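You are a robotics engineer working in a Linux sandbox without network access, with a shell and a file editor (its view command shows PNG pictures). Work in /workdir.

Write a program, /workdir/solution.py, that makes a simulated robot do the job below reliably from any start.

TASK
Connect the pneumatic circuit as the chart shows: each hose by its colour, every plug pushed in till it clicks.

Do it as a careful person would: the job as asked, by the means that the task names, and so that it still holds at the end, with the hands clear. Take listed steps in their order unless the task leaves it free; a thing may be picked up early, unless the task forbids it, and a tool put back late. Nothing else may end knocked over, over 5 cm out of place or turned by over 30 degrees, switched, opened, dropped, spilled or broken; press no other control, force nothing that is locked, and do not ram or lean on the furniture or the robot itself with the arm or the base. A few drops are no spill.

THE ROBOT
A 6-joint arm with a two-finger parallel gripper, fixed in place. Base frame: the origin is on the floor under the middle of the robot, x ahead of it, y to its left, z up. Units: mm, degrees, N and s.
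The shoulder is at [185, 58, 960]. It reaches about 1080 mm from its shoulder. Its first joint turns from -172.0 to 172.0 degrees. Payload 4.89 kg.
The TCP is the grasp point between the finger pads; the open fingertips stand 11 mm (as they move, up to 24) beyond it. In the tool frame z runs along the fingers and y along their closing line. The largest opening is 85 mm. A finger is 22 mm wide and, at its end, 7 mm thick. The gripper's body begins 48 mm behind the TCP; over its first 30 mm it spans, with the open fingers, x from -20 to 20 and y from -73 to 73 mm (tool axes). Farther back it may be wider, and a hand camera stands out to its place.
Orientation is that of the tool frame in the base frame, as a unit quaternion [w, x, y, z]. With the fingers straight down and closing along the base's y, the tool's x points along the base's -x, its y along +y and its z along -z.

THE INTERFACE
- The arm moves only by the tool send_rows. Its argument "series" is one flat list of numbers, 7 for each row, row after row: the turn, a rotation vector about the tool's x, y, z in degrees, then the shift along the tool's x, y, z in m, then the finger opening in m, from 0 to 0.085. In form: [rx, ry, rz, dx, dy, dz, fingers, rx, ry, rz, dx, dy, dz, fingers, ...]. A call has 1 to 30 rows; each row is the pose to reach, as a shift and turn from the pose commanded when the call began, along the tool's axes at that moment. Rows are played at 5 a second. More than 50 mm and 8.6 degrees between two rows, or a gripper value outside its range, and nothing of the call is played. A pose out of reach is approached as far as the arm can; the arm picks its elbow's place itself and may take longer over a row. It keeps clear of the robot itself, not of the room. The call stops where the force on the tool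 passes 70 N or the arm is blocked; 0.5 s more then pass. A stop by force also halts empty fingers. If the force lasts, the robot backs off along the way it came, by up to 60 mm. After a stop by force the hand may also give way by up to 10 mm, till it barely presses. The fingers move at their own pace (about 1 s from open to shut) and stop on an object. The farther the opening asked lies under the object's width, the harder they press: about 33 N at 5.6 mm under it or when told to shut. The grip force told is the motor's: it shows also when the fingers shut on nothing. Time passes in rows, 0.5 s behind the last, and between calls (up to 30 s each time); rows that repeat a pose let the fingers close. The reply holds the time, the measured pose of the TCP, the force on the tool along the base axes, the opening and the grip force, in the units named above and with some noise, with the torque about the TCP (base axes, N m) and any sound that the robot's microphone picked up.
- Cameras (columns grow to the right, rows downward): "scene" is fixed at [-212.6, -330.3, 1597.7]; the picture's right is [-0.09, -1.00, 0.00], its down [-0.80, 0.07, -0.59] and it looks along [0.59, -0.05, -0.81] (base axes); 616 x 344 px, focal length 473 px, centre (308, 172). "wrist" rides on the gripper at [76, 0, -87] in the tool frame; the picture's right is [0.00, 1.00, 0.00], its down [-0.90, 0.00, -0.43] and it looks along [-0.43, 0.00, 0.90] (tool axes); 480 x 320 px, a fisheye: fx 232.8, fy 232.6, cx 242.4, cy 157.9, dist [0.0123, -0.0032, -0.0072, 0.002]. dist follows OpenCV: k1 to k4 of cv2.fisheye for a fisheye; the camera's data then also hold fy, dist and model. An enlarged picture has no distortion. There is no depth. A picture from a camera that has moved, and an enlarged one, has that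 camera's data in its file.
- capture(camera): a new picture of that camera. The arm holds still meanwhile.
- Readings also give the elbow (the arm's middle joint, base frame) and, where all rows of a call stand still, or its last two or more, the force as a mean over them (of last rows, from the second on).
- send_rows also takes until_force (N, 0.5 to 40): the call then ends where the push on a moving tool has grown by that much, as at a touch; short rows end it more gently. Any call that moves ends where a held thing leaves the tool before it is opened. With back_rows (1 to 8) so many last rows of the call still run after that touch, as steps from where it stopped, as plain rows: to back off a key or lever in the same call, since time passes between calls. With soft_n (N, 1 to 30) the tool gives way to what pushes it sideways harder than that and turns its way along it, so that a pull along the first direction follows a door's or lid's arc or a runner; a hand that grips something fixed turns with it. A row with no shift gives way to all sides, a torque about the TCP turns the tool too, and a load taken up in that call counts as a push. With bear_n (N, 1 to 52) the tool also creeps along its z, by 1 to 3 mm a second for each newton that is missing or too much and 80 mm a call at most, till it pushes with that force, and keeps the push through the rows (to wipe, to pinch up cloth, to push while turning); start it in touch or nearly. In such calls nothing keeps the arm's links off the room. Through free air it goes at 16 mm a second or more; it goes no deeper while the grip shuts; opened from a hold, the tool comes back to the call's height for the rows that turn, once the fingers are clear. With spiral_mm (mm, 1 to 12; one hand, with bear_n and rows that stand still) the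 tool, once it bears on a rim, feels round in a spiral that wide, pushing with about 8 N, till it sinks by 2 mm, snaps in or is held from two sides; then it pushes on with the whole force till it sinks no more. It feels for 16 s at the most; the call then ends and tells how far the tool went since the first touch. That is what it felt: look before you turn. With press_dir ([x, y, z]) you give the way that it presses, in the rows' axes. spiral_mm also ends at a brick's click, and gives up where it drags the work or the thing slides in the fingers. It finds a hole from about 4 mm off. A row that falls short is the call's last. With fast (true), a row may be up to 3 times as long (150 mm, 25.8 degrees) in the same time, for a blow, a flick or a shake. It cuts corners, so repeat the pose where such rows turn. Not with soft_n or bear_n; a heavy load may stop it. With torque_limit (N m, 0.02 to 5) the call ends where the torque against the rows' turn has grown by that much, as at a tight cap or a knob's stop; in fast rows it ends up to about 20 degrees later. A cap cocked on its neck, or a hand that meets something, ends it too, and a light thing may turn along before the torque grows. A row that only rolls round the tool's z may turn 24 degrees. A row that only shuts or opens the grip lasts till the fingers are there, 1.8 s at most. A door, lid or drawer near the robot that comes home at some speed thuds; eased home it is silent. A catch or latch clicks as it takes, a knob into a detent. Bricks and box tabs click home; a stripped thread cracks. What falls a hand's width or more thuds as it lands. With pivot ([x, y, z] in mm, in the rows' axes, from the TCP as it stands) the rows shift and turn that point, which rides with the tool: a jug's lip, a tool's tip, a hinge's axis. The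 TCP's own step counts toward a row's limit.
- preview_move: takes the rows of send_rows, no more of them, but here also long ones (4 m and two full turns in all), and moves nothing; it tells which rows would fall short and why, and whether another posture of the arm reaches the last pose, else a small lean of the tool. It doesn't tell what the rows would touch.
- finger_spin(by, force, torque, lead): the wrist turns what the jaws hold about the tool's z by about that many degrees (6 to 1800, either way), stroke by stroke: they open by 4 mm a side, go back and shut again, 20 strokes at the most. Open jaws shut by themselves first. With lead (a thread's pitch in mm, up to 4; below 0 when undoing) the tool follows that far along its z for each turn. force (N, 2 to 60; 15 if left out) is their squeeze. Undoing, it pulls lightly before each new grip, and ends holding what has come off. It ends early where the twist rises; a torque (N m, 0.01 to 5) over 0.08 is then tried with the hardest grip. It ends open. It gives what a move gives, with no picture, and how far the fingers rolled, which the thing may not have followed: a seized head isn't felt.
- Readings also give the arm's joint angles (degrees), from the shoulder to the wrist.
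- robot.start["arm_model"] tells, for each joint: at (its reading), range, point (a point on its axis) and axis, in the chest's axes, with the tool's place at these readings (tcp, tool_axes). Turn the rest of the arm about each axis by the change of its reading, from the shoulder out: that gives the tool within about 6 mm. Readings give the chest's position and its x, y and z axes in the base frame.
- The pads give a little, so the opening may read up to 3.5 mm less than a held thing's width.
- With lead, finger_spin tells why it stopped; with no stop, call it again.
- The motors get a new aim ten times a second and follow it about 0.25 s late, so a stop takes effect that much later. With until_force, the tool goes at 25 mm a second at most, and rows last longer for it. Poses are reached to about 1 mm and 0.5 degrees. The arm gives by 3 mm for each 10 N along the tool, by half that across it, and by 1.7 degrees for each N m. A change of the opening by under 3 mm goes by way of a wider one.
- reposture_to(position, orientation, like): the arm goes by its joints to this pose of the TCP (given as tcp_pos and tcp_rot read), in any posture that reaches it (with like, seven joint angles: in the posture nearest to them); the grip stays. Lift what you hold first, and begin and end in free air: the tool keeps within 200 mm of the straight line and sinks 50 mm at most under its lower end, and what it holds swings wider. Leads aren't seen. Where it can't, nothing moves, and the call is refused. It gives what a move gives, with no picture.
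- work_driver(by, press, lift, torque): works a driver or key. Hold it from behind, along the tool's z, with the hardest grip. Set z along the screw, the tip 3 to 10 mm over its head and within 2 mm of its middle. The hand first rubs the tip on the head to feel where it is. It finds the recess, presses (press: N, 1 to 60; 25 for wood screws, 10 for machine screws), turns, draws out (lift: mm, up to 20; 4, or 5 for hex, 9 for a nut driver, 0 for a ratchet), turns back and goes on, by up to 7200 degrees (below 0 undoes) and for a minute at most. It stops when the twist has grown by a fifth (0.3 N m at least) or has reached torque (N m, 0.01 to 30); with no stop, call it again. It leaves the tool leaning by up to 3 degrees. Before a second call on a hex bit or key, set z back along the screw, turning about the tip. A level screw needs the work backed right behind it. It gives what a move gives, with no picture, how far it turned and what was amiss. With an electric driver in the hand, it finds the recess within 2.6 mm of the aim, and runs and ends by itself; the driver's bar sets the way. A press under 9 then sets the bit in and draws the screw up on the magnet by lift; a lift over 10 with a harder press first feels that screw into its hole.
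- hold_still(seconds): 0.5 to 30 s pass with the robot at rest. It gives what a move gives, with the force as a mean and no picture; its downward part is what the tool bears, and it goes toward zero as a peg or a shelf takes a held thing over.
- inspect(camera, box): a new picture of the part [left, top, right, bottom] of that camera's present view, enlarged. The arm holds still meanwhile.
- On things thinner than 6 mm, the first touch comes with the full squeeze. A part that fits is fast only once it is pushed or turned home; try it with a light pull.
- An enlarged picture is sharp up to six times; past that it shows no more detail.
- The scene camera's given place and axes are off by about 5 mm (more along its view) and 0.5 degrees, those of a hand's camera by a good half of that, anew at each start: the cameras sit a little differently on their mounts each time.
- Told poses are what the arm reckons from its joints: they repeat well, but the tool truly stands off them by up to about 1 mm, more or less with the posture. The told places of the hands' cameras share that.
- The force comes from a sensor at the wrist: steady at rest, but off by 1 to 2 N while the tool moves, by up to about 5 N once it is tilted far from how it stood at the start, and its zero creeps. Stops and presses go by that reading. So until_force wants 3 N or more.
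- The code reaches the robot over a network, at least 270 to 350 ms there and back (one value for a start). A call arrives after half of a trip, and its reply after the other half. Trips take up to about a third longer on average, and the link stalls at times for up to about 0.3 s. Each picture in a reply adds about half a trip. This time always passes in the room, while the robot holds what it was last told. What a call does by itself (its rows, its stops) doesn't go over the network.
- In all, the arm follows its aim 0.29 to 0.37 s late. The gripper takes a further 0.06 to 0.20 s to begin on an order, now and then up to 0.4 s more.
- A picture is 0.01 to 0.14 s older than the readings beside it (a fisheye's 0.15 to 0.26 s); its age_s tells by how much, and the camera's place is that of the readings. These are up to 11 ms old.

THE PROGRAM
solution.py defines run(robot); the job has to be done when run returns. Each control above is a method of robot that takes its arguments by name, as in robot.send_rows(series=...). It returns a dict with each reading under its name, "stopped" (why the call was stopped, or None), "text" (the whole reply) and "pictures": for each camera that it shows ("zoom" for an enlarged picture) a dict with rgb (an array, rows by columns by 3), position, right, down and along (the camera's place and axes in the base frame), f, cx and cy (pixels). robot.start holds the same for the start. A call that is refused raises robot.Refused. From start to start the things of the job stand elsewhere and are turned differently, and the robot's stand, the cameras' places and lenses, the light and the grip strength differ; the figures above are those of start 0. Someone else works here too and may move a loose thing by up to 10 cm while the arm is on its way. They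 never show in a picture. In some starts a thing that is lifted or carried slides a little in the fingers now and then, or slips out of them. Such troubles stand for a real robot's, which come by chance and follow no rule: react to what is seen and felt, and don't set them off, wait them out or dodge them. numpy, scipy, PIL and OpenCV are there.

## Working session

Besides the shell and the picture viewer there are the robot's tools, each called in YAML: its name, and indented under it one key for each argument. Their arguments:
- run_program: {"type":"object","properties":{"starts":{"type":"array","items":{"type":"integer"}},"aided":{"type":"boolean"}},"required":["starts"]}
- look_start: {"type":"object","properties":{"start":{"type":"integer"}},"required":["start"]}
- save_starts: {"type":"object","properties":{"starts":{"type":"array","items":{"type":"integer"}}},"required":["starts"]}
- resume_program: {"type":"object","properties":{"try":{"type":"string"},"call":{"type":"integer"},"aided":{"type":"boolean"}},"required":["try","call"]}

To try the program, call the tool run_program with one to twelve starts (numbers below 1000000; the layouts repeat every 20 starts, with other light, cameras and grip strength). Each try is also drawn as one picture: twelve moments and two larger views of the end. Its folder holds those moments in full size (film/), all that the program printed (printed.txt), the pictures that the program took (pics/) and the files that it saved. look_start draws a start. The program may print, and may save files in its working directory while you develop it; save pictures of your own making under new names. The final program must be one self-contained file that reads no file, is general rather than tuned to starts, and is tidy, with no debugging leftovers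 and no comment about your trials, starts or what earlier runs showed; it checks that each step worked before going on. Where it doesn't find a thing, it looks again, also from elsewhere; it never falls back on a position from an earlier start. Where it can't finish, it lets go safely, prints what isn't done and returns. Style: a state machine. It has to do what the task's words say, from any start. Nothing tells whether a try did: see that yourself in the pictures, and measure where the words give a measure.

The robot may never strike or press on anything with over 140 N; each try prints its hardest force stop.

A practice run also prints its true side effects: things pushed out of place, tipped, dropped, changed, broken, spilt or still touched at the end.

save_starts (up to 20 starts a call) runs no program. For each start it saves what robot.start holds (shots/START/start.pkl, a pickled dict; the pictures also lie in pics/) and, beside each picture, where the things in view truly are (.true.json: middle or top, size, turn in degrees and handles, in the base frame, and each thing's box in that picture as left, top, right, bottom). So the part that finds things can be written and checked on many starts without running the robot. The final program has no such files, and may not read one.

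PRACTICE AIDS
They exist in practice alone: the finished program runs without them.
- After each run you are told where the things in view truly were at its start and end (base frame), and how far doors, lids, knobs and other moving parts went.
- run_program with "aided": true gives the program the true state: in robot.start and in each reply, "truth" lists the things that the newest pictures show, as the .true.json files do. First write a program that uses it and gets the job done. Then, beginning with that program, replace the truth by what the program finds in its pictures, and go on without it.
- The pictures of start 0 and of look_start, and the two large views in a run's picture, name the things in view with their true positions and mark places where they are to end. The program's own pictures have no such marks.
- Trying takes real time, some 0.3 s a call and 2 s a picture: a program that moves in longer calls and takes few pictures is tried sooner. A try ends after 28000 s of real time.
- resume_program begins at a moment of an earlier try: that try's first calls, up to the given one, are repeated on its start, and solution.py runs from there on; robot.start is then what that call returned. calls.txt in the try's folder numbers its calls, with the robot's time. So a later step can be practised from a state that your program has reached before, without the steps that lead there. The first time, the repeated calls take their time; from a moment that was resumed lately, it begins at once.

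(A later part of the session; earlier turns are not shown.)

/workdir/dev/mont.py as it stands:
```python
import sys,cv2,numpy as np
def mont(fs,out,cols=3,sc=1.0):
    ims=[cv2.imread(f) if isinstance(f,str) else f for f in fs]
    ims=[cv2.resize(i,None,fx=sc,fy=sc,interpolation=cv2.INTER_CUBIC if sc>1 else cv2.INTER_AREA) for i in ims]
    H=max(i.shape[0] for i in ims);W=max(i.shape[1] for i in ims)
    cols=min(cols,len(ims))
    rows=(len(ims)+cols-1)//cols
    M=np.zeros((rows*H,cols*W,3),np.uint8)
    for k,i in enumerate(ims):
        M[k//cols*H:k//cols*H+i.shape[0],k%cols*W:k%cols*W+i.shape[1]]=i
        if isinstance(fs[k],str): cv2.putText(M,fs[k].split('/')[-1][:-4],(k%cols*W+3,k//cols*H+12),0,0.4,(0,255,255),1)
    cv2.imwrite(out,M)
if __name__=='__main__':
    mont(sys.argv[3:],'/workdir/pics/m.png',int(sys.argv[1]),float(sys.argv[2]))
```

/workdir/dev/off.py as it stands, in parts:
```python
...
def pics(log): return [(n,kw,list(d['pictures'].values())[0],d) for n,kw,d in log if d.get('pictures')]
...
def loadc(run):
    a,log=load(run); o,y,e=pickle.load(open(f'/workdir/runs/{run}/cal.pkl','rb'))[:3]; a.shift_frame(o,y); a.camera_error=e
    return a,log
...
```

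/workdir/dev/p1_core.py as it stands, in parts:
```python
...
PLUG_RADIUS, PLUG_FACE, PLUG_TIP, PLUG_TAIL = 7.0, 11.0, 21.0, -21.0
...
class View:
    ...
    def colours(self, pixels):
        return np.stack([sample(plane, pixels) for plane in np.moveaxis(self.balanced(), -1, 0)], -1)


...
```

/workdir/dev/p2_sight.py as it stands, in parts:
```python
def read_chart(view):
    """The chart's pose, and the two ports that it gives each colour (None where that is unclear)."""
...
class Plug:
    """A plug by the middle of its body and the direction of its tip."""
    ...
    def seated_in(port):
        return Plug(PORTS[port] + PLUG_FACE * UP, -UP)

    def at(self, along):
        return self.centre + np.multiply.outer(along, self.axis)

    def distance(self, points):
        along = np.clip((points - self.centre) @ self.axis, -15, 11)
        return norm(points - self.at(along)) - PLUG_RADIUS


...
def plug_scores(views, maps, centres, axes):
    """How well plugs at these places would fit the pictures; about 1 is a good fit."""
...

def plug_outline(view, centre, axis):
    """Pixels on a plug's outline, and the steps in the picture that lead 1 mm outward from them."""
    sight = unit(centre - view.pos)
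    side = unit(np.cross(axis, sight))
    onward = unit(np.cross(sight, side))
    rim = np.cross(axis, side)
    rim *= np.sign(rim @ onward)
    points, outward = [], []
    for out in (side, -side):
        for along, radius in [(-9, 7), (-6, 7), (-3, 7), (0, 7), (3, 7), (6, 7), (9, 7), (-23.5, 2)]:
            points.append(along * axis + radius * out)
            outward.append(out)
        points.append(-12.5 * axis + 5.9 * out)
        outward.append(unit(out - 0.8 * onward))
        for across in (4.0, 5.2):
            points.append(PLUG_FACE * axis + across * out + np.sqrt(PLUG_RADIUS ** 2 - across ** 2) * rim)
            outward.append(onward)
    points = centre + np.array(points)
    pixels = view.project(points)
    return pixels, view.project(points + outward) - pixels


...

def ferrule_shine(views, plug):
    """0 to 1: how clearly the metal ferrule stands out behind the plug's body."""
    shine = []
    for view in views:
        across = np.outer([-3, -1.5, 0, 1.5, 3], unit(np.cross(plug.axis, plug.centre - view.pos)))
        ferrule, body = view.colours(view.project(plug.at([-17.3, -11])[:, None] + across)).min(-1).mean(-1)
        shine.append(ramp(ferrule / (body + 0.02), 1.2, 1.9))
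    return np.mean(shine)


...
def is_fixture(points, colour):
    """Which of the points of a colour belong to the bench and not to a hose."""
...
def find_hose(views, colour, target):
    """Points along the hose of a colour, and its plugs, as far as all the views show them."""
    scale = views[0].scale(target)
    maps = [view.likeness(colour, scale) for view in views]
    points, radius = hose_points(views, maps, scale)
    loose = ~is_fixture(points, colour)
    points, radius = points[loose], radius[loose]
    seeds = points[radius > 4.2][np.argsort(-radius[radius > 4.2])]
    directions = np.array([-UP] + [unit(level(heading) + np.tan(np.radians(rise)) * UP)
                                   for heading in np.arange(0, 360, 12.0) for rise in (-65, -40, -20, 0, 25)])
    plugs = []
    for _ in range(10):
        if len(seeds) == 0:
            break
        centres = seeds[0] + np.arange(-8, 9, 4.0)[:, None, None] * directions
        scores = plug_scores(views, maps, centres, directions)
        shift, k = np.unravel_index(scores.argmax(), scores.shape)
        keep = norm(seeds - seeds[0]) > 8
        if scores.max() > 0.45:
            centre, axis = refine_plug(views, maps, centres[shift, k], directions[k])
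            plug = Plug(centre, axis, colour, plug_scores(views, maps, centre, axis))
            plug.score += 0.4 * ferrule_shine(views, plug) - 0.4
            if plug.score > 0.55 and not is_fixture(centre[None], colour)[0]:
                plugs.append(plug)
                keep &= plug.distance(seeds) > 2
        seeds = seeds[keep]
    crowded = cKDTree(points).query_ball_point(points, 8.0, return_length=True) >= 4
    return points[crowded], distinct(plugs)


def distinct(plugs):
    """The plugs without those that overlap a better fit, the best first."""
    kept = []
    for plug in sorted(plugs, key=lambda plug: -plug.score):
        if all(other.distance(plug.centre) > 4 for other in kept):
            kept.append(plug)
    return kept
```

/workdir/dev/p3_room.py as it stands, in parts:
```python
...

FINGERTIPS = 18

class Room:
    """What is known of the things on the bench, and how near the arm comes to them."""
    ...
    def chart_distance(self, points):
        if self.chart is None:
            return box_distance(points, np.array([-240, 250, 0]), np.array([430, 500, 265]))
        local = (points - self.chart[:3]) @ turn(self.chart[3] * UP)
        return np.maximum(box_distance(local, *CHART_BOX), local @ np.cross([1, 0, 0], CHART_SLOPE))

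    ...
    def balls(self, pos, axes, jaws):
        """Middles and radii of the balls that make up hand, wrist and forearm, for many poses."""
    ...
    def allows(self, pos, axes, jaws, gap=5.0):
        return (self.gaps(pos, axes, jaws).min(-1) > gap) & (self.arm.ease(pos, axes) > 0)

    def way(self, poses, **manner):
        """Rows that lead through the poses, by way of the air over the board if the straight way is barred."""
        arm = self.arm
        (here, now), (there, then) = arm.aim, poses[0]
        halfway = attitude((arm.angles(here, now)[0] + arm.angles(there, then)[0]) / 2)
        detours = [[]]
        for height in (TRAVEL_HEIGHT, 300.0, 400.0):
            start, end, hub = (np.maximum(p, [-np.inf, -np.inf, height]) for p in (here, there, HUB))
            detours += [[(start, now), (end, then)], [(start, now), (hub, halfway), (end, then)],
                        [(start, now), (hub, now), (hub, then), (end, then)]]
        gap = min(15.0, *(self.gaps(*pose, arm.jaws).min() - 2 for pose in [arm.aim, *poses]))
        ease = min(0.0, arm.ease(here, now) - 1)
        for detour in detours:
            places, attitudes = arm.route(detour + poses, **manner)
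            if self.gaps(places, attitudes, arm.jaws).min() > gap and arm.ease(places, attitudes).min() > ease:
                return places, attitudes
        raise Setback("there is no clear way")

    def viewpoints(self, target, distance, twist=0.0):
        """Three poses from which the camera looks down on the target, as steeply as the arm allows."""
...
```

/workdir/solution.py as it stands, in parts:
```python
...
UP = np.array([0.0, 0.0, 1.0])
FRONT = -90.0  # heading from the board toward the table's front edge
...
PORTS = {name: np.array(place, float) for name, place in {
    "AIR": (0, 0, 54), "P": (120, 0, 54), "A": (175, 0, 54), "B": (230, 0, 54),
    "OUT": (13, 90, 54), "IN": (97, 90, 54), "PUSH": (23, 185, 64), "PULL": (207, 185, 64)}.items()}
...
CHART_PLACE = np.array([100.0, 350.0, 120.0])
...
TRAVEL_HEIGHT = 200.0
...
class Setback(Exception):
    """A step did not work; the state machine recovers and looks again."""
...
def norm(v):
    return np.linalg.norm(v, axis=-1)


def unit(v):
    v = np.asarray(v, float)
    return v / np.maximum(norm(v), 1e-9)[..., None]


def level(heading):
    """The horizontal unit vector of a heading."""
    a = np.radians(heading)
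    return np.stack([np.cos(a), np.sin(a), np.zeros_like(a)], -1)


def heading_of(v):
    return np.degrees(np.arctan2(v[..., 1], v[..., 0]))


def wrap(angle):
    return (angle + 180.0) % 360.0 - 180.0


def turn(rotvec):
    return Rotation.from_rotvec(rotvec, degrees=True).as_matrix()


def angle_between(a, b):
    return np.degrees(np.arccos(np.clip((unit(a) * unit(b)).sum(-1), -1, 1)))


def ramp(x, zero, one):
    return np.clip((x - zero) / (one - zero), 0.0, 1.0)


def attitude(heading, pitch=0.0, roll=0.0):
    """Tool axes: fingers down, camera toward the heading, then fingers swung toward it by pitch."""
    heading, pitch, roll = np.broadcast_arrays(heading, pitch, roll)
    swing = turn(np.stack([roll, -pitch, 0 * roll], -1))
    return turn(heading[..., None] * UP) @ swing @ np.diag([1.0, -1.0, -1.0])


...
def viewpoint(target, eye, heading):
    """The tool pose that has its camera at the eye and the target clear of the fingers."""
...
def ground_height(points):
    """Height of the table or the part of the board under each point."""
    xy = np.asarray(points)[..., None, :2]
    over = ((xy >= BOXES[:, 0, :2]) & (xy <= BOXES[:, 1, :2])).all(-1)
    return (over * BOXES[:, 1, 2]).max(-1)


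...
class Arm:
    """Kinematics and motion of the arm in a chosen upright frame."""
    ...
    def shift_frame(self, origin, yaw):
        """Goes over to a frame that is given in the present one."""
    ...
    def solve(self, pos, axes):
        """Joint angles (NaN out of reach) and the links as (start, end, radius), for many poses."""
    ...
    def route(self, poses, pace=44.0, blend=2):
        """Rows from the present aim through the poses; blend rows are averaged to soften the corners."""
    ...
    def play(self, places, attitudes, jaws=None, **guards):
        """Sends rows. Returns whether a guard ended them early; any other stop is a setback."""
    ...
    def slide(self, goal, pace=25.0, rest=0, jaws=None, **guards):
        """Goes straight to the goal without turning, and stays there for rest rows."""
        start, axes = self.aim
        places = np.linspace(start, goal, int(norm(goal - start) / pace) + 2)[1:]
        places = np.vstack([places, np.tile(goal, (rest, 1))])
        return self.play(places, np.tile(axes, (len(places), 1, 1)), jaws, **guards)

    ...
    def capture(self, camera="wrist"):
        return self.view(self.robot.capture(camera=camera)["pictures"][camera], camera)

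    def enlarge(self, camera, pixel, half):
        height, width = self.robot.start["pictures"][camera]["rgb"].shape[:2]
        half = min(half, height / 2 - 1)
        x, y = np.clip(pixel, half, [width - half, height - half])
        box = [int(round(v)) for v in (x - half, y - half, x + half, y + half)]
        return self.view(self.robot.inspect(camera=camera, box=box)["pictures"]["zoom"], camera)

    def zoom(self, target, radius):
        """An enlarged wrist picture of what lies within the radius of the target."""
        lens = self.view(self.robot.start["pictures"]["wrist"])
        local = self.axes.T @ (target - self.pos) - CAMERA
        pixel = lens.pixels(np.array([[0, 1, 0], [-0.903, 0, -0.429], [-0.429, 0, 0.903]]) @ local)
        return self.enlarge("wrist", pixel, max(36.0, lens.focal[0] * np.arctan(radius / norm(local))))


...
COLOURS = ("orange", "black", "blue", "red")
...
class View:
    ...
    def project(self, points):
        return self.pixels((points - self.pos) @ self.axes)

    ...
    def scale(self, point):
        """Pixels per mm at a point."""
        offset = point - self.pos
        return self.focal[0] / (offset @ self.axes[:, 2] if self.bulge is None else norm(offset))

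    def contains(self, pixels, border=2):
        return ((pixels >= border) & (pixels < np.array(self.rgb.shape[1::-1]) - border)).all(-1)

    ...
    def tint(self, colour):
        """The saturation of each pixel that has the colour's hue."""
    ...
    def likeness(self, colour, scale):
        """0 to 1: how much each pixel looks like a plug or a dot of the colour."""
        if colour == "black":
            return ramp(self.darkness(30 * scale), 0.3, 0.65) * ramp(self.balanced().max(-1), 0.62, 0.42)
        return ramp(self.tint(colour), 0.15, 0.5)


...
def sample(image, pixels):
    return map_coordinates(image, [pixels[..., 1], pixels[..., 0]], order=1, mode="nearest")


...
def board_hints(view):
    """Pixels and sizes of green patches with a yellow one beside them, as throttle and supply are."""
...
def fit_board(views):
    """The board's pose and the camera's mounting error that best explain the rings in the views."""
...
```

```bash
cd /workdir/dev; python3 - <<'E'
s=open('p2_sight.py').read()
a=s.index('def plug_outline'); b=s.index('def ferrule_shine')
s=s[:a]+'''def plug_outline(axis, side, onward):
    """Points on a plug's outline, from its middle, and the outward directions there."""
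    rim = np.cross(axis, side)
    rim *= np.sign(rim @ onward)
    points, outward = [], []
    for out in (side, -side):
        for along, radius in [*((along, 6.85) for along in range(-9, 10, 3)), (-17.3, 4.5), (-23, 1.9)]:
            points.append(along * axis + radius * out)
            outward.append(out)
        points.append(-12.5 * axis + 5.7 * out)
        outward.append(unit(out - 0.8 * onward))
        for across in (3.8, 4.6, 5.4):
            points.append(PLUG_FACE * axis + across * out + np.sqrt(6.6 ** 2 - across ** 2) * rim)
            outward.append(onward)
    return np.array(points), np.array(outward)


def outline_shift(view, likeness, centre, axis, span):
    """The shift and the new side direction that lay a plug's outline on the edges within a span of it.

    Edges are those of the likeness or, without one, the sharp edges of the picture itself.
    """
    sight = unit(centre - view.pos)
    side = unit(np.cross(axis, sight))
    onward = np.cross(sight, side)
    points, outward = plug_outline(axis, side, onward)
    steps = np.linspace(-span, span, 25)
    lines = view.project(centre + points + steps[:, None, None] * outward)
    if likeness is None:
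        change = norm(np.gradient(np.sqrt(view.colours(lines)), axis=0))
    else:
        change = np.maximum(0, -np.gradient(sample(likeness, lines), axis=0))
    offsets = steps @ change ** 4 / ((change ** 4).sum(0) + 1e-12)
    trust = weights = ramp(change.sum(0), 0.05, 0.3) * view.contains(lines[12])
    effect = np.column_stack([outward @ side, outward @ onward, (outward * np.cross(sight, points)).sum(1)])
    for _ in range(5):
        x = np.linalg.solve(effect.T * weights @ effect + 0.02 * np.eye(3), effect.T * weights @ offsets)
        weights = trust / (1 + ((effect @ x - offsets) / (0.25 * span)) ** 2)
    return x[0] * side + x[1] * onward, unit(side + x[2] * onward)


def refine_plug(views, maps, centre, axis):
    """The middle and axis of a plug that agree with its outline in all the views."""
    for span, guides in ((3.0, maps), (3.0, maps), (2.2, [None] * len(maps)), (1.4, [None] * len(maps))):
        shifts, sides = np.swapaxes([outline_shift(*seen, centre, axis, span) for seen in zip(views, guides)], 0, 1)
        sights = unit([centre - view.pos for view in views])
        centre = centre + np.linalg.solve((len(views) + 0.002) * np.eye(3) - sights.T @ sights, shifts.sum(0))
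        axis = unit(np.linalg.solve(sides.T @ sides + 0.01 * np.eye(3), axis))
    return centre, axis


def fit_plug(views, maps, colour, centre, axis):
    """The plug near a guess, with a score for how well it fits."""
    plug = Plug(*refine_plug(views, maps, centre, axis), colour)
    plug.score = plug_scores(views, maps, plug.centre, plug.axis) + 0.4 * (ferrule_shine(views, plug) - 1)
    if abs(plug.axis[2]) < 0.12 and plug.centre[2] < ground_height(plug.centre) + PLUG_RADIUS + 2:
        plug.axis = level(heading_of(plug.axis))
    return plug


'''+s[b:]
s=s.replace('''            centre, axis = refine_plug(views, maps, centres[shift, k], directions[k])
            plug = Plug(centre, axis, colour, plug_scores(views, maps, centre, axis))
            plug.score += 0.4 * ferrule_shine(views, plug) - 0.4
            if plug.score > 0.55 and not is_fixture(centre[None], colour)[0]:''','''            plug = fit_plug(views, maps, colour, centres[shift, k], directions[k])
            if plug.score > 0.55 and not is_fixture(plug.centre[None], colour)[0]:''')
s=s.replace("if all(other.distance(plug.centre) > 4 for other in kept):","if all(norm((other.centre - plug.centre) * [1, 1, 0.3]) > 12 for other in kept):")
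s+='''

def looks_empty(views, port):
    """Whether the views show the port's blue ring around an open hole."""
    circles = PORTS[port] + np.array([6.7, 2.5])[:, None, None] * level(np.arange(0, 360, 20.0))
    ring, hole = np.median([(sample(view.tint("blue"), view.project(circles)) > 0.3).mean(1) for view in views], 0)
    return ring > 0.6 and hole < 0.4
'''
open('p2_sight.py','w').write(s)

s=open('p3_room.py').read()
s=s.replace('''    def way(self''','''    def update(self, views, target, covers):
        """Replaces what is known of the hoses where covers(points) holds by what the views show."""
        def wanted(points):
            return covers(points) & (self.chart_distance(points) > 6)

        self.plugs = [plug for plug in self.plugs if not covers(plug.centre)]
        for colour in COLOURS:
            points, plugs = find_hose(views, colour, target)
            old = self.hoses[colour]
            self.hoses[colour] = np.vstack([old[~covers(old)], points[wanted(points)]])
            self.plugs += [plug for plug in plugs if wanted(plug.centre)]
        seated = [Plug.seated_in(port) for port in self.seated]
        self.plugs = [plug for plug in distinct(self.plugs) if all(other.distance(plug.centre) > 5 for other in seated)]
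        for colour, points in self.hoses.items():
            for plug in self.plugs + seated:
                points = points[plug.distance(points) > (7 if colour == "black" else 2)]
            self.hoses[colour] = points
        shadows = cKDTree(self.hose_cloud(but="black")).query(self.hoses["black"])[0] < 8
        self.hoses["black"] = self.hoses["black"][~shadows]

    def hose_cloud(self, but):
        """Points on all hoses and loose plugs but those of one colour."""
        return np.vstack([points for colour, points in self.hoses.items() if colour != but]
                         + [plug.at(np.arange(-20, 21, 5.0)) for plug in self.plugs if plug.colour != but])

    def brushes(self, pos, axes, jaws, cloud):
        """0 to 1 for each of the arm's balls: how far it runs into the hoses of the cloud."""
        middles, radii = self.balls(pos, axes, jaws)
        return ramp(cKDTree(cloud).query(middles, distance_upper_bound=60)[0] - radii, 3, -3)

    def way(self''')
open('p3_room.py','w').write(s)
E
cat > p4_plan.py <<'E'


# ---------------------------------------------------------------- planning

FINGER_CORNER = np.array([-11.0, 0.0, 24.0])  # the corner of the pads that is lowest in a slanted grasp
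SLANT_COSTS = {45: 0.0, 52: 0.6, 38: 0.6, 30: 2.0}
RELEASE_JAWS = 24.0


@dataclass
class Grasp:
    plug: Plug
    held: Plug  # the same plug in the tool frame
    axes: np.ndarray
    jaws: float
    cost: float

    @property
    def pos(self):
        return self.plug.centre - self.axes @ self.held.centre


@dataclass
class Plan:
    grasp: Grasp
    port: str
    heading: float  # the side of the port that the hand is on
    spot: Plug  # where the hose's other plug is to be laid, or None if that is seated
    cost: float


def held_at(slant):
    """A plug in the tool frame, gripped by fingers that slant toward its tip; the tip stands out."""
    cos, sin = np.cos(np.radians(slant)), np.sin(np.radians(slant))
    axis, down = np.array([cos, 0, sin]), np.array([-sin, 0, cos])
    return Plug(FINGER_CORNER + (22 * cos - 8.3) * axis - 6.3 * down, axis)


def upright(held, tip, heading):
    """The tool pose that has the held plug's tip at a place and pointing down."""
    axes = attitude(heading, -angle_between(held.axis, UP))
    return tip - axes @ held.at(PLUG_TIP), axes


def segment_distance(points, start, end):
    """Level distance of points from stretches."""
    along, offset = (end - start)[..., :2], (points - start)[..., :2]
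    share = np.clip((offset * along).sum(-1) / (norm(along) ** 2 + 1e-9), 0, 1)
    return norm(offset - share[..., None] * along)


def grasps_for(room, plug):
    """The best grasp of a plug for each slant that has one."""
    own = room.hoses[plug.colour]
    cloud = np.vstack([room.hose_cloud(but=plug.colour), own[segment_distance(own, plug.at(25), plug.at(-50)) > 8]])
    rise = 90 - angle_between(plug.axis, UP)
    rolls = np.array([0, -10, 10, -25, 25, -45, 45] + [-90, 90, -135, 135, 180] * int(rise < -50), float)
    found = []
    for slant, slant_cost in SLANT_COSTS.items():
        held = held_at(slant)
        axes = turn(np.outer(rolls, plug.axis)) @ attitude(heading_of(plug.axis), slant + rise)
        pos = plug.centre - axes @ held.centre
        options = []
        for jaws, jaws_cost in ((25.0, 0.0), (19.0, 0.7)):
            descent = pos + np.multiply.outer([0, 8, 20, 45, 90, 160], UP)[:, None]
            gaps = room.gaps(descent, axes, jaws).min(0)
            clear = (gaps[:, :FINGERTIPS].min(1) > -1.5) & (gaps[:, FINGERTIPS:].min(1) > 2)
            clear &= room.arm.ease(descent, axes).min(0) > 0
            cost = slant_cost + jaws_cost + np.minimum(np.abs(rolls) / 15, 2) + ramp(gaps[:, FINGERS:].min(1), 10, 2)
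            middles, radii = room.balls(pos, axes, jaws)
            for other in room.plugs:
                if other is not plug:
                    cost += 8 * ramp((other.distance(middles) - radii).min(1), 1, -3)
            brushes = np.maximum(room.brushes(descent[:3], axes, jaws, cloud).max(0), room.brushes(pos, axes, 10, cloud))
            cost += 5 * brushes[:, :FINGERTIPS].max(1) + 0.2 * brushes[:, FINGERTIPS:].sum(1)
            options += [Grasp(plug, held, axes[k], jaws, cost[k]) for k in np.flatnonzero(clear)]
        found += sorted(options, key=lambda grasp: grasp.cost)[:1]
    return found


def heading_costs(room, grasp, port, headings):
    """The cost of plugging in with the hand on each of these sides of the port."""
    pos, axes = upright(grasp.held, PORTS[port] - (PLUG_TIP - PLUG_FACE) * UP, headings)
    stops = np.array([pos, pos + 40 * UP, pos + 120 * UP, pos - 35 * axes[..., 2]])
    gap = room.gaps(stops, axes, RELEASE_JAWS)[..., FINGERS:].min((0, 2))
    ease = room.arm.ease(stops, axes).min(0)
    brushes = room.brushes(stops[:2], axes, RELEASE_JAWS, room.hose_cloud(but=grasp.plug.colour)).max(0).sum(1)
    twist = room.arm.solve(pos, axes)[0][:, 5] - room.arm.solve(grasp.pos, grasp.axes)[0][5]
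    cost = 0.7 * brushes + ramp(gap, 12, 4) + 2 * ramp(ease, 15, 0) + np.abs(twist) / 150
    return np.where((gap > 4) & (ease > 0), cost, np.inf)


def laying_spots(room, colour, anchor, reach, open_ports):
    """Clear level places for a plug on a hose that runs to the anchor, with their costs, the best first."""
    x, y, heading = (a.ravel() for a in np.meshgrid(np.arange(-255, 530, 20.0), np.arange(-55, 200, 20.0),
                                                    np.arange(-180, 180, 20.0)))
    centres, axes = np.column_stack([x, y, 0 * x]), level(heading)
    centres[:, 2] = ground_height(centres) + PLUG_RADIUS
    bends = centres - LAYING_RUN * axes
    onward = (anchor - bends) * [1, 1, 0]
    cost = np.abs(norm(onward) - reach) / 25 + (angle_between(onward, -axes) / 55) ** 2
    around = centres[:, None] + 38 * level(np.arange(0, 360, 30.0))
    flat = (ground_height(around) == ground_height(centres)[:, None]).all(1)
    keep = flat & (norm(onward) < reach + 25) & (cost < 6)
    centres, axes, bends, heading, cost = (a[keep] for a in (centres, axes, bends, heading, cost))
    cost += 5 * ramp(cKDTree(room.hose_cloud(but=colour)[:, :2]).query(centres[:, :2])[0], 55, 10)
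    cost += 2 * ramp(room.distance(centres + 200 * UP), 0, 0.1) * 0
    wider = centres[:, None] + 60 * level(np.arange(0, 360, 30.0))
    cost += 3 * (ground_height(wider) != ground_height(centres)[:, None]).mean(1)
    for port in open_ports:
        cost += 4 * ramp(segment_distance(PORTS[port], bends, anchor), 55, 15)
    for stray in (-25, 0, 25):
        tool = attitude(heading + stray, 42.0)
        pos = centres - tool @ held_at(42).centre
        cost += 2.0 * ((room.gaps(pos, tool, 25.0)[:, FINGERS:].min(1) < 3) | (room.arm.ease(pos, tool) < 0))
    return [(Plug(centres[k], axes[k]), cost[k]) for k in np.argsort(cost)[:25]]


def laying_places(spot, drop):
    """Where to lead a hose that hangs down by the drop, so that its plug comes to lie on the spot."""
    touch = spot.at(PLUG_TIP) + (drop - PLUG_RADIUS) * UP
    return [touch + 30 * spot.axis + rise * UP for rise in (HANGING_CLEAR - spot.centre[2], 30)] + [
        touch - (LAYING_RUN + PLUG_TIP) * (spot.axis + UP)]


def carrying_poses(plan, partner, open_ports):
    """The poses that take a gripped plug to above its port, with the hose kept off the open ports."""
    grasp, port = plan.grasp, PORTS[plan.port]
    lifted = grasp.pos + 130 * UP
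    if plan.spot is not None:
        tips = [np.r_[grasp.plug.at(-70)[:2], HANGING_DROP + HANGING_CLEAR]]
        tips += [place + 30 * level(plan.heading) for place in laying_places(plan.spot, HANGING_DROP)]
    else:
        middle, span = (port + PORTS[partner]) / 2, port - PORTS[partner]
        sides = [sign * unit(np.cross(span, UP)) for sign in (1, -1)]
        side = min(sides, key=lambda side: sum(norm(PORTS[other] - middle - 65 * side) < 85 for other in open_ports)
                   - 0.1 * side @ unit(grasp.plug.centre - middle))
        tips = [port + np.sqrt(max(190 ** 2 - span @ span, 100 ** 2)) * side - 0.2 * span + 90 * UP]
    return [(lifted, grasp.axes)] + [upright(grasp.held, tip, plan.heading) for tip in tips + [port + 70 * UP]]


def plans_for(room, plug, ports):
    """Ways to bring a loose plug into one of the two ports of its hose, the best first."""
    headings = np.arange(-180, 180, 15.0)
    free = [port for port in ports if port not in room.seated]
    grasps = grasps_for(room, plug)
    plans = []
    for port in free if grasps else []:
        partner, = set(ports) - {port}
        others = [other for other in PORTS if other != port and other not in room.seated]
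        ends = laying_spots(room, plug.colour, PORTS[port], 175, others) if partner in free else [(None, 0.0)]
        for grasp in grasps:
            costs = heading_costs(room, grasp, port, headings) + grasp.cost
            for spot, spot_cost in ends:
                trail = (grasp.plug.centre if spot is None else spot.at(-LAYING_RUN)) - PORTS[port]
                total = costs + spot_cost + 3 * ramp(np.abs(wrap(headings - heading_of(trail))), 110, 30)
                plans += [Plan(grasp, port, headings[k], spot, total[k]) for k in np.argsort(total)[:3]]
    for plan in sorted((plan for plan in plans if plan.cost < np.inf), key=lambda plan: plan.cost)[:150]:
        partner, = set(ports) - {plan.port}
        plan.poses = carrying_poses(plan, partner, [port for port in PORTS if port not in [*ports, *room.seated]])
        if room.allows(*map(np.array, zip(*plan.poses)), 14.0, 15.0).all():
            yield plan
E
python3 - <<'E'
s=open('/workdir/dev/p4_plan.py').read()
s=s.replace("    cost += 2 * ramp(room.distance(centres + 200 * UP), 0, 0.1) * 0\n","")
s=s.replace("RELEASE_JAWS = 24.0\n","""RELEASE_JAWS = 24.0
HANGING_DROP = 292.0  # from the tip of a plug held upright down to the tip of the one that hangs from it
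HANGING_CLEAR = 135.0  # height at which a hanging plug passes over everything on the board
LAYING_RUN = 65.0  # straight stretch laid behind a plug's middle, which gives it its direction
""")
s=s.replace("""    cost: float


def held_at""","""    cost: float
    poses: list = None


def held_at""")
open('/workdir/dev/p4_plan.py','w').write(s)
s=open('/workdir/dev/p3_room.py').read()
s=s.replace("FINGERTIPS = 18","FINGERTIPS, FINGERS = 18, 24  # so many of the first balls")
open('/workdir/dev/p3_room.py','w').write(s)
E
cat > p5_job.py <<'E'


# ---------------------------------------------------------------- the job

BOARD_MIDDLE = np.array([115.0, 90.0, 54.0])
CALIBRATION_EYES = [(115, -20, 440), (-100, 0, 300), (115, -170, 290), (330, 0, 300), (115, -10, 260)]
ZONES = [((-165, 70, 0), -np.inf, -45), ((125, 75, 40), -45, 295), ((435, 70, 0), 295, np.inf)]
PROBES = [(0, 0), (2.5, 0), (-2.5, 0), (5, 0), (-5, 0), (1.3, 2.5), (-1.3, 2.5), (1.3, -2.5), (-1.3, -2.5)]


class Job:
    """The state machine: each state is a method that returns the next one."""

    def __init__(self, robot):
        self.robot = robot
        self.arm = Arm(robot)
        self.room = Room(self.arm)
        self.circuit = {}
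        self.target = None  # the loose plug in question
        self.plan = None
        self.setbacks = 0

    def go(self, *poses, jaws=None, **manner):
        self.arm.play(*self.room.way(list(poses), **manner), jaws)

    def look(self, target, distance, radius, covers):
        """Looks at a place from three sides and notes the hoses and plugs there."""
        views = []
        for pose in self.room.viewpoints(target, distance, twist=40.0 * self.setbacks):
            self.go(pose, jaws=85.0)
            views.append(self.arm.zoom(target, radius))
        self.room.update(views, target, covers)
        return views

    def loose_plugs(self, colour):
        missing = sum(port not in self.room.seated for port in self.circuit[colour])
        return [plug for plug in self.room.plugs if plug.colour == colour][:missing]

    def best_plan(self, plugs):
        plans = [next(plans_for(self.room, plug, self.circuit[plug.colour]), None) for plug in plugs]
        return min(filter(None, plans), key=lambda plan: plan.cost - 3 * plan.grasp.plug.score, default=None)

    def find_board(self):
        arm = self.arm
        for camera in ("wrist", "scene"):
            view = arm.capture(camera)
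            closer = (arm.enlarge(camera, *hint) for hint in board_hints(view))
            for pose in map(board_pose, itertools.chain([view], closer)):
                if pose is not None:
                    arm.shift_frame(pose[:3], pose[3])
                    return self.calibrate
        raise Setback("the board is not in view")

    def calibrate(self):
        """Measures the board's place and the camera's mounting from several sides."""
        views = []
        for eye in np.array(CALIBRATION_EYES, float):
            pose = viewpoint(BOARD_MIDDLE, eye, heading_of(eye - BOARD_MIDDLE))
            if self.room.allows(*pose, 85.0, 15.0):
                self.go(pose)
                views.append(self.arm.zoom(BOARD_MIDDLE - [0, 20, 0], 170))
        pose, self.arm.camera_error, count = fit_board(views)
        self.arm.shift_frame(pose[:3], pose[3])
        log("calibrate", count, self.arm.origin, self.arm.yaw, self.arm.camera_error)
        return self.study_chart

    def study_chart(self):
        self.go(viewpoint(CHART_PLACE, np.array([100.0, -20.0, 400.0]), FRONT), jaws=85.0)
        self.room.chart, self.circuit = read_chart(self.arm.zoom(CHART_PLACE, 270))
        log("chart", self.room.chart, self.circuit)
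        return self.survey

    def survey(self):
        room = self.room
        zones = ZONES if self.arm.pos[0] < BOARD_MIDDLE[0] else ZONES[::-1]
        for middle, left, right in zones:
            views = self.look(np.array(middle, float), 420, 205, lambda p: (left <= p[..., 0]) & (p[..., 0] < right))
            for port in list(room.seated):
                if left < PORTS[port][0] < right and looks_empty(views, port):
                    log("!! empty again", port)
                    del room.seated[port]
        return self.choose

    def choose(self):
        for colour in COLOURS:
            if any(port not in self.room.seated for port in self.circuit[colour]):
                plan = self.best_plan(self.loose_plugs(colour))
                if plan:
                    self.target = plan.grasp.plug
                    return self.examine
                log("!! no plan", colour, len(self.loose_plugs(colour)))
        return None

    def examine(self):
        """Looks closely at the plug and plans its way into a port."""
        place, colour = self.target.centre, self.target.colour
        self.look(place, 280, 100, lambda p: norm((p - place)[..., :2]) < 75)
        plugs = [plug for plug in self.loose_plugs(colour) if norm((plug.centre - place)[:2]) < 75]
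        self.plan = self.best_plan(plugs)
        if self.plan is None:
            raise Setback(f"no {colour} plug lies ready where it was expected")
        return self.pick_up

    def pick_up(self):
        arm, grasp = self.arm, self.plan.grasp
        plug = grasp.plug
        self.go((np.r_[grasp.pos[:2], TRAVEL_HEIGHT], grasp.axes), (grasp.pos + 25 * UP, grasp.axes), jaws=grasp.jaws)
        view = arm.zoom(plug.centre, 45)
        seen = fit_plug([view], [view.likeness(plug.colour, view.scale(plug.centre))], plug.colour, plug.centre, plug.axis)
        log("pregrasp", round(seen.score, 2), (seen.centre - plug.centre) @ np.array([plug.axis, grasp.axes[:, 1], UP]).T, angle_between(seen.axis, plug.axis))
        if seen.score < 0.3:
            raise Setback(f"the {plug.colour} plug has moved")
        plug.centre[:2] = seen.centre[:2]
        if plug.centre[2] < ground_height(plug.at(-7)) + PLUG_RADIUS + 2.5:
            arm.slide(grasp.pos + 3.5 * UP, pace=8)
            if arm.slide(grasp.pos - 4 * UP, pace=0.8, until_force=3.5):
                log("touch", arm.pos - grasp.pos, arm.force)
                arm.slide(np.r_[grasp.pos[:2], arm.pos[2] + 1.2], rest=1)
            else:
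                log("no touch", arm.pos - grasp.pos, arm.force)
                arm.slide(grasp.pos, rest=1)
        else:
            arm.slide(grasp.pos, pace=3, until_force=6)
        arm.slide(arm.aim[0], rest=2, jaws=0.0)
        log("closed", arm.opening, arm.reply["grip_force"], arm.force, arm.pos - grasp.pos)
        if abs(arm.opening - 2 * PLUG_RADIUS) > 1.5:
            raise Setback(f"the fingers did not close on the {plug.colour} plug")
        arm.zoom(arm.pos + arm.axes @ grasp.held.at(5), 36)
        return self.carry

    def carry(self):
        self.arm.play(*self.arm.route(self.plan.poses, pace=30.0, blend=5))
        return self.plug_in

    def plug_in(self):
        arm, plan = self.arm, self.plan
        held, port = plan.grasp.held, PORTS[plan.port]
        flush, _ = upright(held, port, plan.heading)
        arm.slide(flush + 8 * UP, pace=12, rest=2)
        arm.zoom(arm.pos + arm.axes @ held.at(5), 36)
        idle = arm.force[2]
        for back, aside in PROBES:
            aim = flush + back * level(plan.heading) + aside * level(plan.heading + 90)
            arm.slide(aim + 3 * UP, rest=1)
            arm.slide(aim - 5.5 * UP, pace=2, rest=2)
            log("probe", back, aside, flush[2] - arm.pos[2], arm.force[2] - idle)
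            if flush[2] - arm.pos[2] > 2.2:
                for _ in range(8):
                    arm.slide(arm.aim[0] - 2 * UP, pace=1.1, rest=2)
                    log("  push", flush[2] - arm.pos[2], arm.force - idle * UP, arm.reply.get("heard"))
                    if "snap" in str(arm.reply.get("heard")):
                        return self.withdraw
                    if arm.force[2] - idle > 19:
                        break
            arm.slide(aim + 3 * UP, pace=4)
        raise Setback(f"the plug did not click into {plan.port}")

    def withdraw(self):
        arm, plan = self.arm, self.plan
        arm.slide(arm.pos, rest=1)
        arm.slide(arm.aim[0], jaws=RELEASE_JAWS)
        arm.zoom(arm.pos + arm.axes @ plan.grasp.held.at(5), 36)
        back = arm.aim[0] - 35 * arm.axes[:, 2]
        arm.play(*arm.route([(back, arm.aim[1]), (np.r_[back[:2], TRAVEL_HEIGHT + 40], attitude(plan.heading, -10.0))], pace=15.0))
        self.room.seated[plan.port] = plan.grasp.plug.colour
        self.room.plugs = [plug for plug in self.room.plugs if plug.colour != plan.grasp.plug.colour]
        self.room.hoses[plan.grasp.plug.colour] = np.empty((0, 3))
        if plan.spot is None:
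            return self.survey
        self.target = Plug(plan.spot.centre, plan.spot.axis, plan.grasp.plug.colour)
        return self.examine

    def recover(self):
        arm = self.arm
        arm.slide(arm.aim[0], jaws=max(arm.jaws, RELEASE_JAWS))
        arm.slide(np.maximum(arm.aim[0], [-np.inf, -np.inf, TRAVEL_HEIGHT]))
        return self.survey


def run(robot):
    job = Job(robot)
    state = job.find_board
    while state and job.setbacks < 4:
        try:
            trace(job, state)
            state = state()
        except Setback as setback:
            print("setback:", setback)
            log("!! setback", setback)
            job.setbacks += 1
            state = job.recover
    print("seated:", sorted(job.room.seated))
E
cat > hooks.py <<'E'


# ---- development hooks
import pickle as _pk, time as _time
np.set_printoptions(precision=1,suppress=True,linewidth=200)
_LOG=[]; _ST=[]
def log(*a):
    _LOG.append('%d '%len(_REC.log)+' '.join('%.2f'%x if isinstance(x,(float,np.floating)) else str(x) for x in a))
def trace(job,state):
    a=job.arm; n=state.__name__
    if n=='pick_up':
        p=job.plan; g=p.grasp
        log('PLAN t=%d'%a.reply['time'],g.plug.colour,g.plug.centre,'hd %.0f rise %.0f sc %.2f slant %.0f jaws %.0f gcost %.1f'%(heading_of(g.plug.axis),90-angle_between(g.plug.axis,UP),g.plug.score,90-angle_between(g.held.axis,UP),g.jaws,g.cost),'->',p.port,'h %.0f cost %.1f'%(p.heading,p.cost),*(['spot',p.spot.centre,'%.0f'%heading_of(p.spot.axis)] if p.spot else []))
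    pl=lambda q: None if q is None else (q.centre.copy(),q.axis.copy(),q.colour,q.score)
    p=job.plan
    _ST.append(dict(i=len(_REC.log),state=n,hoses=dict(job.room.hoses),plugs=[pl(q) for q in job.room.plugs],seated=dict(job.room.seated),chart=job.room.chart,aim=a.aim,target=pl(job.target),
        plan=p and dict(plug=pl(p.grasp.plug),held=pl(p.grasp.held),port=p.port,heading=p.heading,spot=pl(p.spot))))
    _pk.dump((a.origin,a.yaw,a.camera_error,_ST),open('cal.pkl','wb'))
class _Rec:
    def __init__(s, robot):
        s._r=robot; s.start=robot.start; s.Refused=robot.Refused; s.log=[]
    def __getattr__(s,n):
        f=getattr(s._r,n)
        def g(**kw):
            d=f(**kw); s.log.append((n,kw,d))
            if d.get('heard') and 'snap' not in str(d['heard']): log('!! heard',d['heard'])
            return d
        return g
_run=run
def run(robot):
    global _REC
    _REC=r=_Rec(robot)
    try: _run(r)
    finally:
        open('log.txt','w').write('\n'.join(_LOG)+'\n')
        open('log.pkl','wb').write(_pk.dumps((robot.start,r.log)))
E
cat > build.sh <<'E'
cd /workdir/dev; cat p[0-9]_*.py hooks.py > ../solution.py; python3 -m py_compile ../solution.py; rm -rf ../__pycache__
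E
cat > t15.py <<'E'
exec(open('off.py').read())
CIR={'orange': ['B', 'PULL'], 'black': ['OUT', 'PUSH'], 'blue': ['A', 'IN'], 'red': ['AIR', 'P']}
np.set_printoptions(precision=0)
for s in (1,5,6,9,12,14):
    a,lg=loadc(f'009_start{s}'); room=Room(a)
    P=[p for p in pics(lg) if p[1]['camera']=='wrist'][-22:]
    room.chart=read_chart(a.view(P[0][2]))[0]; P=P[1:]
    for g,(m,l,r) in enumerate(ZONES):
        vs=[a.view(p[2]) for p in P[3*g:3*g+3]]; room.update(vs,np.array(m,float),lambda p:(l<=p[...,0])&(p[...,0]<r))
        if g==1: em=sum(looks_empty(vs,p) for p in PORTS)
    print(s,em,{c:len(p) for c,p in room.hoses.items()})
    for q in room.plugs:
        t0=time.time(); p=next(plans_for(room,q,CIR[q.colour]),None)
        if s in(6,14) or p is None: print('  ',q.colour,q.centre,'%.0f %.0f %.2f'%(heading_of(q.axis),90-angle_between(q.axis,UP),q.score),'%.1fs'%(time.time()-t0),p and (p.port,p.heading,round(p.cost,1),round(p.grasp.cost,1),p.spot.centre,round(heading_of(p.spot.axis))))
E
python3 t15.py 2>&1 | sed 's/np.float64//g'
```

```text
1 8 {'orange': 262, 'black': 480, 'blue': 317, 'red': 429}
   blue [-279.   12.    9.] -72 0 1.29 0.4s None
   blue [-230.   27.    8.] -72 0 1.29 0.5s None
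5 8 {'orange': 363, 'black': 505, 'blue': 326, 'red': 295}
   orange [-87. -79.   5.] -100 0 1.29 0.0s None
6 8 {'orange': 380, 'black': 388, 'blue': 358, 'red': 501}
   blue [-211.  -37.    5.] -96 0 1.28 0.3s ('IN', (-105.0), (5.0), (0.0), array([245.,  85.,  27.]), -20)
   blue [-263.  -30.    5.] -96 0 1.28 0.5s ('IN', (-45.0), (5.6), (0.0), array([-115.,  -35.,    7.]), -120)
   orange [-126.   55.    6.] -110 0 1.27 0.5s ('PULL', (-120.0), (0.1), (0.0), array([445., 165.,   7.]), 0)
   red [553.  21.   4.] -29 0 1.27 0.1s None
   red [524. -23.   4.] -53 0 1.23 0.5s ('AIR', (-30.0), (1.5), (0.4), array([-175.,  185.,    7.]), 140)
   black [348. -11.   5.] -140 0 1.21 0.5s ('PUSH', (-135.0), (1.3), (0.7), array([245.,  85.,  27.]), -20)
   black [386. -26.   5.] -122 8 1.18 0.5s ('PUSH', (-135.0), (2.1), (1.4), array([245.,  85.,  27.]), -20)
   orange [-78.  36.   7.] -108 0 0.98 0.1s None
9 8 {'orange': 413, 'black': 471, 'blue': 267, 'red': 532}
12 8 {'orange': 442, 'black': 453, 'blue': 469, 'red': 439}
   orange [-81.  14.   7.] -71 0 1.30 0.0s None
14 8 {'orange': 347, 'black': 621, 'blue': 255, 'red': 440}
   orange [-171.  -33.    8.] -96 0 1.30 0.5s ('PULL', (-120.0), (0.1), (0.0), array([445., 185.,   7.]), 0)
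   orange [-120.  -39.    8.] -96 0 1.30 0.5s ('PULL', (-120.0), (0.3), (0.2), array([445., 185.,   7.]), 0)
   red [490. -47.   8.] -76 0 1.29 0.5s ('AIR', (-60.0), (0.1), (0.0), array([-215.,  105.,    7.]), 160)
   red [441. -61.   7.] -80 0 1.28 0.5s ('AIR', (-60.0), (0.1), (0.0), array([-215.,  105.,    7.]), 160)
   blue [-126.   72.   10.] -100 -0 1.27 0.3s ('IN', (-105.0), (6.3), (1.7), array([265.,  85.,  27.]), -20)
   blue [-76.  62.   9.] -100 -1 1.24 0.0s None
   black [396. -41.   7.] -74 14 0.99 0.4s ('OUT', (-75.0), (0.7), (0.6), array([-215.,  165.,    7.]), 160)
   black [328. -18.   8.] 17 -28 0.55 0.4s ('OUT', (0.0), (2.3), (2.3), array([-215.,  165.,    7.]), 160)
```

```bash
cd /workdir/dev; sh build.sh
```

```text
(no output)
```

run_program:
  starts: [0,3,9,12]
  aided: true

```text
start 0: the program ran to its end; ended at 684 s after 369 calls; force stops 0; side effects: none; picture: runs/010_start0/film.png
truly, at the start (base frame, mm): red hose middle [262.0, -723.0, 743.0]; red hose plug middle [202.0, -634.0, 747.0], turned -132.0 degrees; red hose plug middle [167.0, -673.0, 747.0], turned -132.0 degrees; blue hose middle [695.0, -125.0, 743.0]; blue hose plug middle [641.0, -32.0, 747.0], turned -136.0 degrees; blue hose plug middle [603.0, -68.0, 747.0], turned -136.0 degrees; black hose middle [259.0, -554.0, 743.0]; black hose plug middle [175.0, -482.0, 747.0], turned -106.0 degrees; black hose plug middle [160.0, -532.0, 747.0], turned -106.0 degrees; orange hose middle [661.0, -318.0, 743.0]; orange hose plug middle [625.0, -221.0, 747.0], turned -154.0 degrees; orange hose plug middle [578.0, -244.0, 747.0], turned -154.0 degrees; circuit chart middle [704.0, -529.0, 873.0], turned -136.0 degrees
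truly, at the end (base frame, mm): red hose middle [556.0, -233.0, 777.0]; red hose plug middle [591.0, -88.0, 747.0], turned 175.0 degrees; red hose plug middle [470.0, -266.0, 806.0], turned -72.0 degrees; blue hose middle [381.0, -415.0, 817.0]; blue hose plug middle [346.0, -389.0, 807.0], turned 68.0 degrees; blue hose plug middle [466.0, -398.0, 806.0], turned -30.0 degrees; black hose middle [546.0, -388.0, 901.0]; black hose plug middle [585.0, -414.0, 816.0], turned -106.0 degrees; black hose plug middle [525.0, -339.0, 806.0], turned -121.0 degrees; orange hose middle [413.0, -479.0, 818.0]; orange hose plug middle [308.0, -429.0, 807.0], turned 168.0 degrees; orange hose plug middle [455.0, -543.0, 816.0], turned -158.0 degrees; circuit chart middle [704.0, -529.0, 873.0], turned -136.0 degrees
setback: a move ended early (stopped in row 11: the held thing left the tool; the commanded pose is now the measured one)
setback: no black plug lies ready where it was expected
setback: no blue plug lies ready where it was expected
setback: no red plug lies ready where it was expected
seated: ['A', 'AIR', 'B', 'IN', 'PULL', 'PUSH']

start 3: the program ran to its end; ended at 970 s after 531 calls; force stops 0; side effects: none; picture: runs/010_start3/film.png
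truly, at the start (base frame, mm): red hose middle [343.0, -612.0, 743.0]; red hose plug middle [262.0, -541.0, 747.0], turned -117.0 degrees; red hose plug middle [238.0, -587.0, 747.0], turned -118.0 degrees; blue hose middle [850.0, -106.0, 743.0]; blue hose plug middle [798.0, -12.0, 747.0], turned -137.0 degrees; blue hose plug middle [760.0, -48.0, 747.0], turned -137.0 degrees; black hose middle [360.0, -503.0, 743.0]; black hose plug middle [335.0, -399.0, 747.0], turned -152.0 degrees; black hose plug middle [289.0, -423.0, 747.0], turned -152.0 degrees; orange hose middle [824.0, -188.0, 743.0]; orange hose plug middle [732.0, -132.0, 747.0], turned -107.0 degrees; orange hose plug middle [717.0, -182.0, 747.0], turned -107.0 degrees; yellow cloth middle [136.0, -691.0, 757.0], its own corners [[260.0, -675.0, 745.0], [140.0, -555.0, 745.0], [15.0, -693.0, 745.0], [152.0, -810.0, 745.0]], 45% lying open; grey wash tub middle [200.0, -752.0, 762.0], turned -135.0 degrees; lens cleaner bottle middle [-28.0, -757.0, 784.0], turned -135.0 degrees
truly, at the end (base frame, mm): red hose middle [342.0, -612.0, 743.0]; red hose plug middle [238.0, -587.0, 747.0], turned -118.0 degrees; blue hose middle [707.0, -303.0, 796.0]; blue hose plug middle [607.0, -328.0, 806.0], turned 166.0 degrees; blue hose plug middle [826.0, -299.0, 752.0], turned 96.0 degrees; black hose middle [747.0, -294.0, 815.0]; black hose plug middle [667.0, -268.0, 806.0], turned -143.0 degrees; black hose plug middle [727.0, -342.0, 817.0], turned -74.0 degrees; orange hose middle [560.0, -395.0, 828.0]; orange hose plug middle [597.0, -471.0, 816.0], turned -122.0 degrees; circuit chart middle [845.0, -498.0, 873.0], turned -135.0 degrees
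setback: no black plug lies ready where it was expected
setback: the plug did not click into A
setback: the plug did not click into OUT
setback: no blue plug lies ready where it was expected
seated: ['B', 'IN', 'OUT', 'PULL', 'PUSH']

start 9: the program ran to its end; ended at 870 s after 471 calls; force stops 0; side effects: none; picture: runs/010_start9/film.png
truly, at the start (base frame, mm): red hose middle [289.0, -595.0, 743.0]; red hose plug middle [193.0, -548.0, 747.0], turned -102.0 degrees; red hose plug middle [182.0, -598.0, 747.0], turned -102.0 degrees; blue hose middle [868.0, -150.0, 743.0]; blue hose plug middle [796.0, -69.0, 747.0], turned -125.0 degrees; blue hose plug middle [767.0, -112.0, 747.0], turned -125.0 degrees; black hose middle [404.0, -571.0, 743.0]; black hose plug middle [329.0, -494.0, 747.0], turned -121.0 degrees; black hose plug middle [302.0, -538.0, 747.0], turned -122.0 degrees; orange hose middle [693.0, -154.0, 743.0]; orange hose plug middle [655.0, -54.0, 747.0], turned -145.0 degrees; orange hose plug middle [612.0, -84.0, 747.0], turned -145.0 degrees; yellow cloth middle [100.0, -727.0, 757.0], its own corners [[224.0, -710.0, 745.0], [105.0, -590.0, 745.0], [-21.0, -728.0, 745.0], [117.0, -846.0, 745.0]], 45% lying open; grey wash tub middle [165.0, -787.0, 762.0], turned -135.0 degrees
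truly, at the end (base frame, mm): red hose middle [565.0, -313.0, 822.0]; red hose plug middle [577.0, -230.0, 806.0], turned -117.0 degrees; red hose plug middle [492.0, -315.0, 807.0], turned -91.0 degrees; blue hose middle [520.0, -403.0, 874.0]; blue hose plug middle [453.0, -354.0, 806.0], turned -166.0 degrees; blue hose plug middle [572.0, -362.0, 806.0], turned -74.0 degrees; black hose middle [708.0, -354.0, 816.0]; black hose plug middle [692.0, -377.0, 816.0], turned -84.0 degrees; black hose plug middle [632.0, -303.0, 807.0], turned -89.0 degrees; orange hose middle [469.0, -494.0, 828.0]; orange hose plug middle [415.0, -393.0, 806.0], turned 61.0 degrees; orange hose plug middle [562.0, -508.0, 816.0], turned -172.0 degrees; circuit chart middle [777.0, -631.0, 873.0], turned -142.0 degrees
setback: the plug did not click into B
setback: no black plug lies ready where it was expected
setback: no blue plug lies ready where it was expected
seated: ['A', 'AIR', 'B', 'IN', 'OUT', 'P', 'PULL', 'PUSH']

start 12: the program ran to its end; ended at 600 s after 320 calls; force stops 0; side effects: none; picture: runs/010_start12/film.png
truly, at the start (base frame, mm): red hose middle [290.0, -554.0, 743.0]; red hose plug middle [209.0, -483.0, 747.0], turned -117.0 degrees; red hose plug middle [185.0, -529.0, 747.0], turned -117.0 degrees; blue hose middle [756.0, -179.0, 745.0]; blue hose plug middle [743.0, -75.0, 747.0], turned -161.0 degrees; blue hose plug middle [702.0, -85.0, 747.0], turned -163.0 degrees; black hose middle [383.0, -531.0, 743.0]; black hose plug middle [303.0, -454.0, 747.0], turned -108.0 degrees; black hose plug middle [287.0, -503.0, 747.0], turned -108.0 degrees; orange hose middle [748.0, -203.0, 745.0]; orange hose plug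 middle [668.0, -126.0, 747.0], turned -123.0 degrees; orange hose plug middle [644.0, -182.0, 747.0], turned -117.0 degrees
truly, at the end (base frame, mm): red hose middle [546.0, -241.0, 813.0]; red hose plug middle [493.0, -316.0, 806.0], turned 150.0 degrees; red hose plug middle [578.0, -231.0, 806.0], turned -79.0 degrees; blue hose middle [540.0, -379.0, 807.0]; blue hose plug middle [573.0, -364.0, 807.0], turned -148.0 degrees; blue hose plug middle [453.0, -355.0, 805.0], turned -151.0 degrees; black hose middle [752.0, -353.0, 797.0]; black hose plug middle [692.0, -378.0, 817.0], turned -74.0 degrees; black hose plug middle [694.0, -242.0, 750.0], turned -94.0 degrees; orange hose middle [477.0, -496.0, 823.0]; orange hose plug middle [561.0, -507.0, 816.0], turned -170.0 degrees; orange hose plug middle [415.0, -394.0, 806.0], turned -103.0 degrees; yellow cloth middle [100.0, -727.0, 757.0], its own corners [[224.0, -710.0, 745.0], [105.0, -590.0, 745.0], [-21.0, -728.0, 745.0], [117.0, -846.0, 745.0]], 45% lying open; grey wash tub middle [165.0, -787.0, 762.0], turned -135.0 degrees; blue cloth middle [230.0, -847.0, 757.0], its own corners [[356.0, -843.0, 745.0], [205.0, -756.0, 745.0], [103.0, -858.0, 745.0], [209.0, -967.0, 745.0]], 44% lying open
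setback: no black plug lies ready where it was expected
seated: ['A', 'AIR', 'B', 'IN', 'P', 'PULL', 'PUSH']
```

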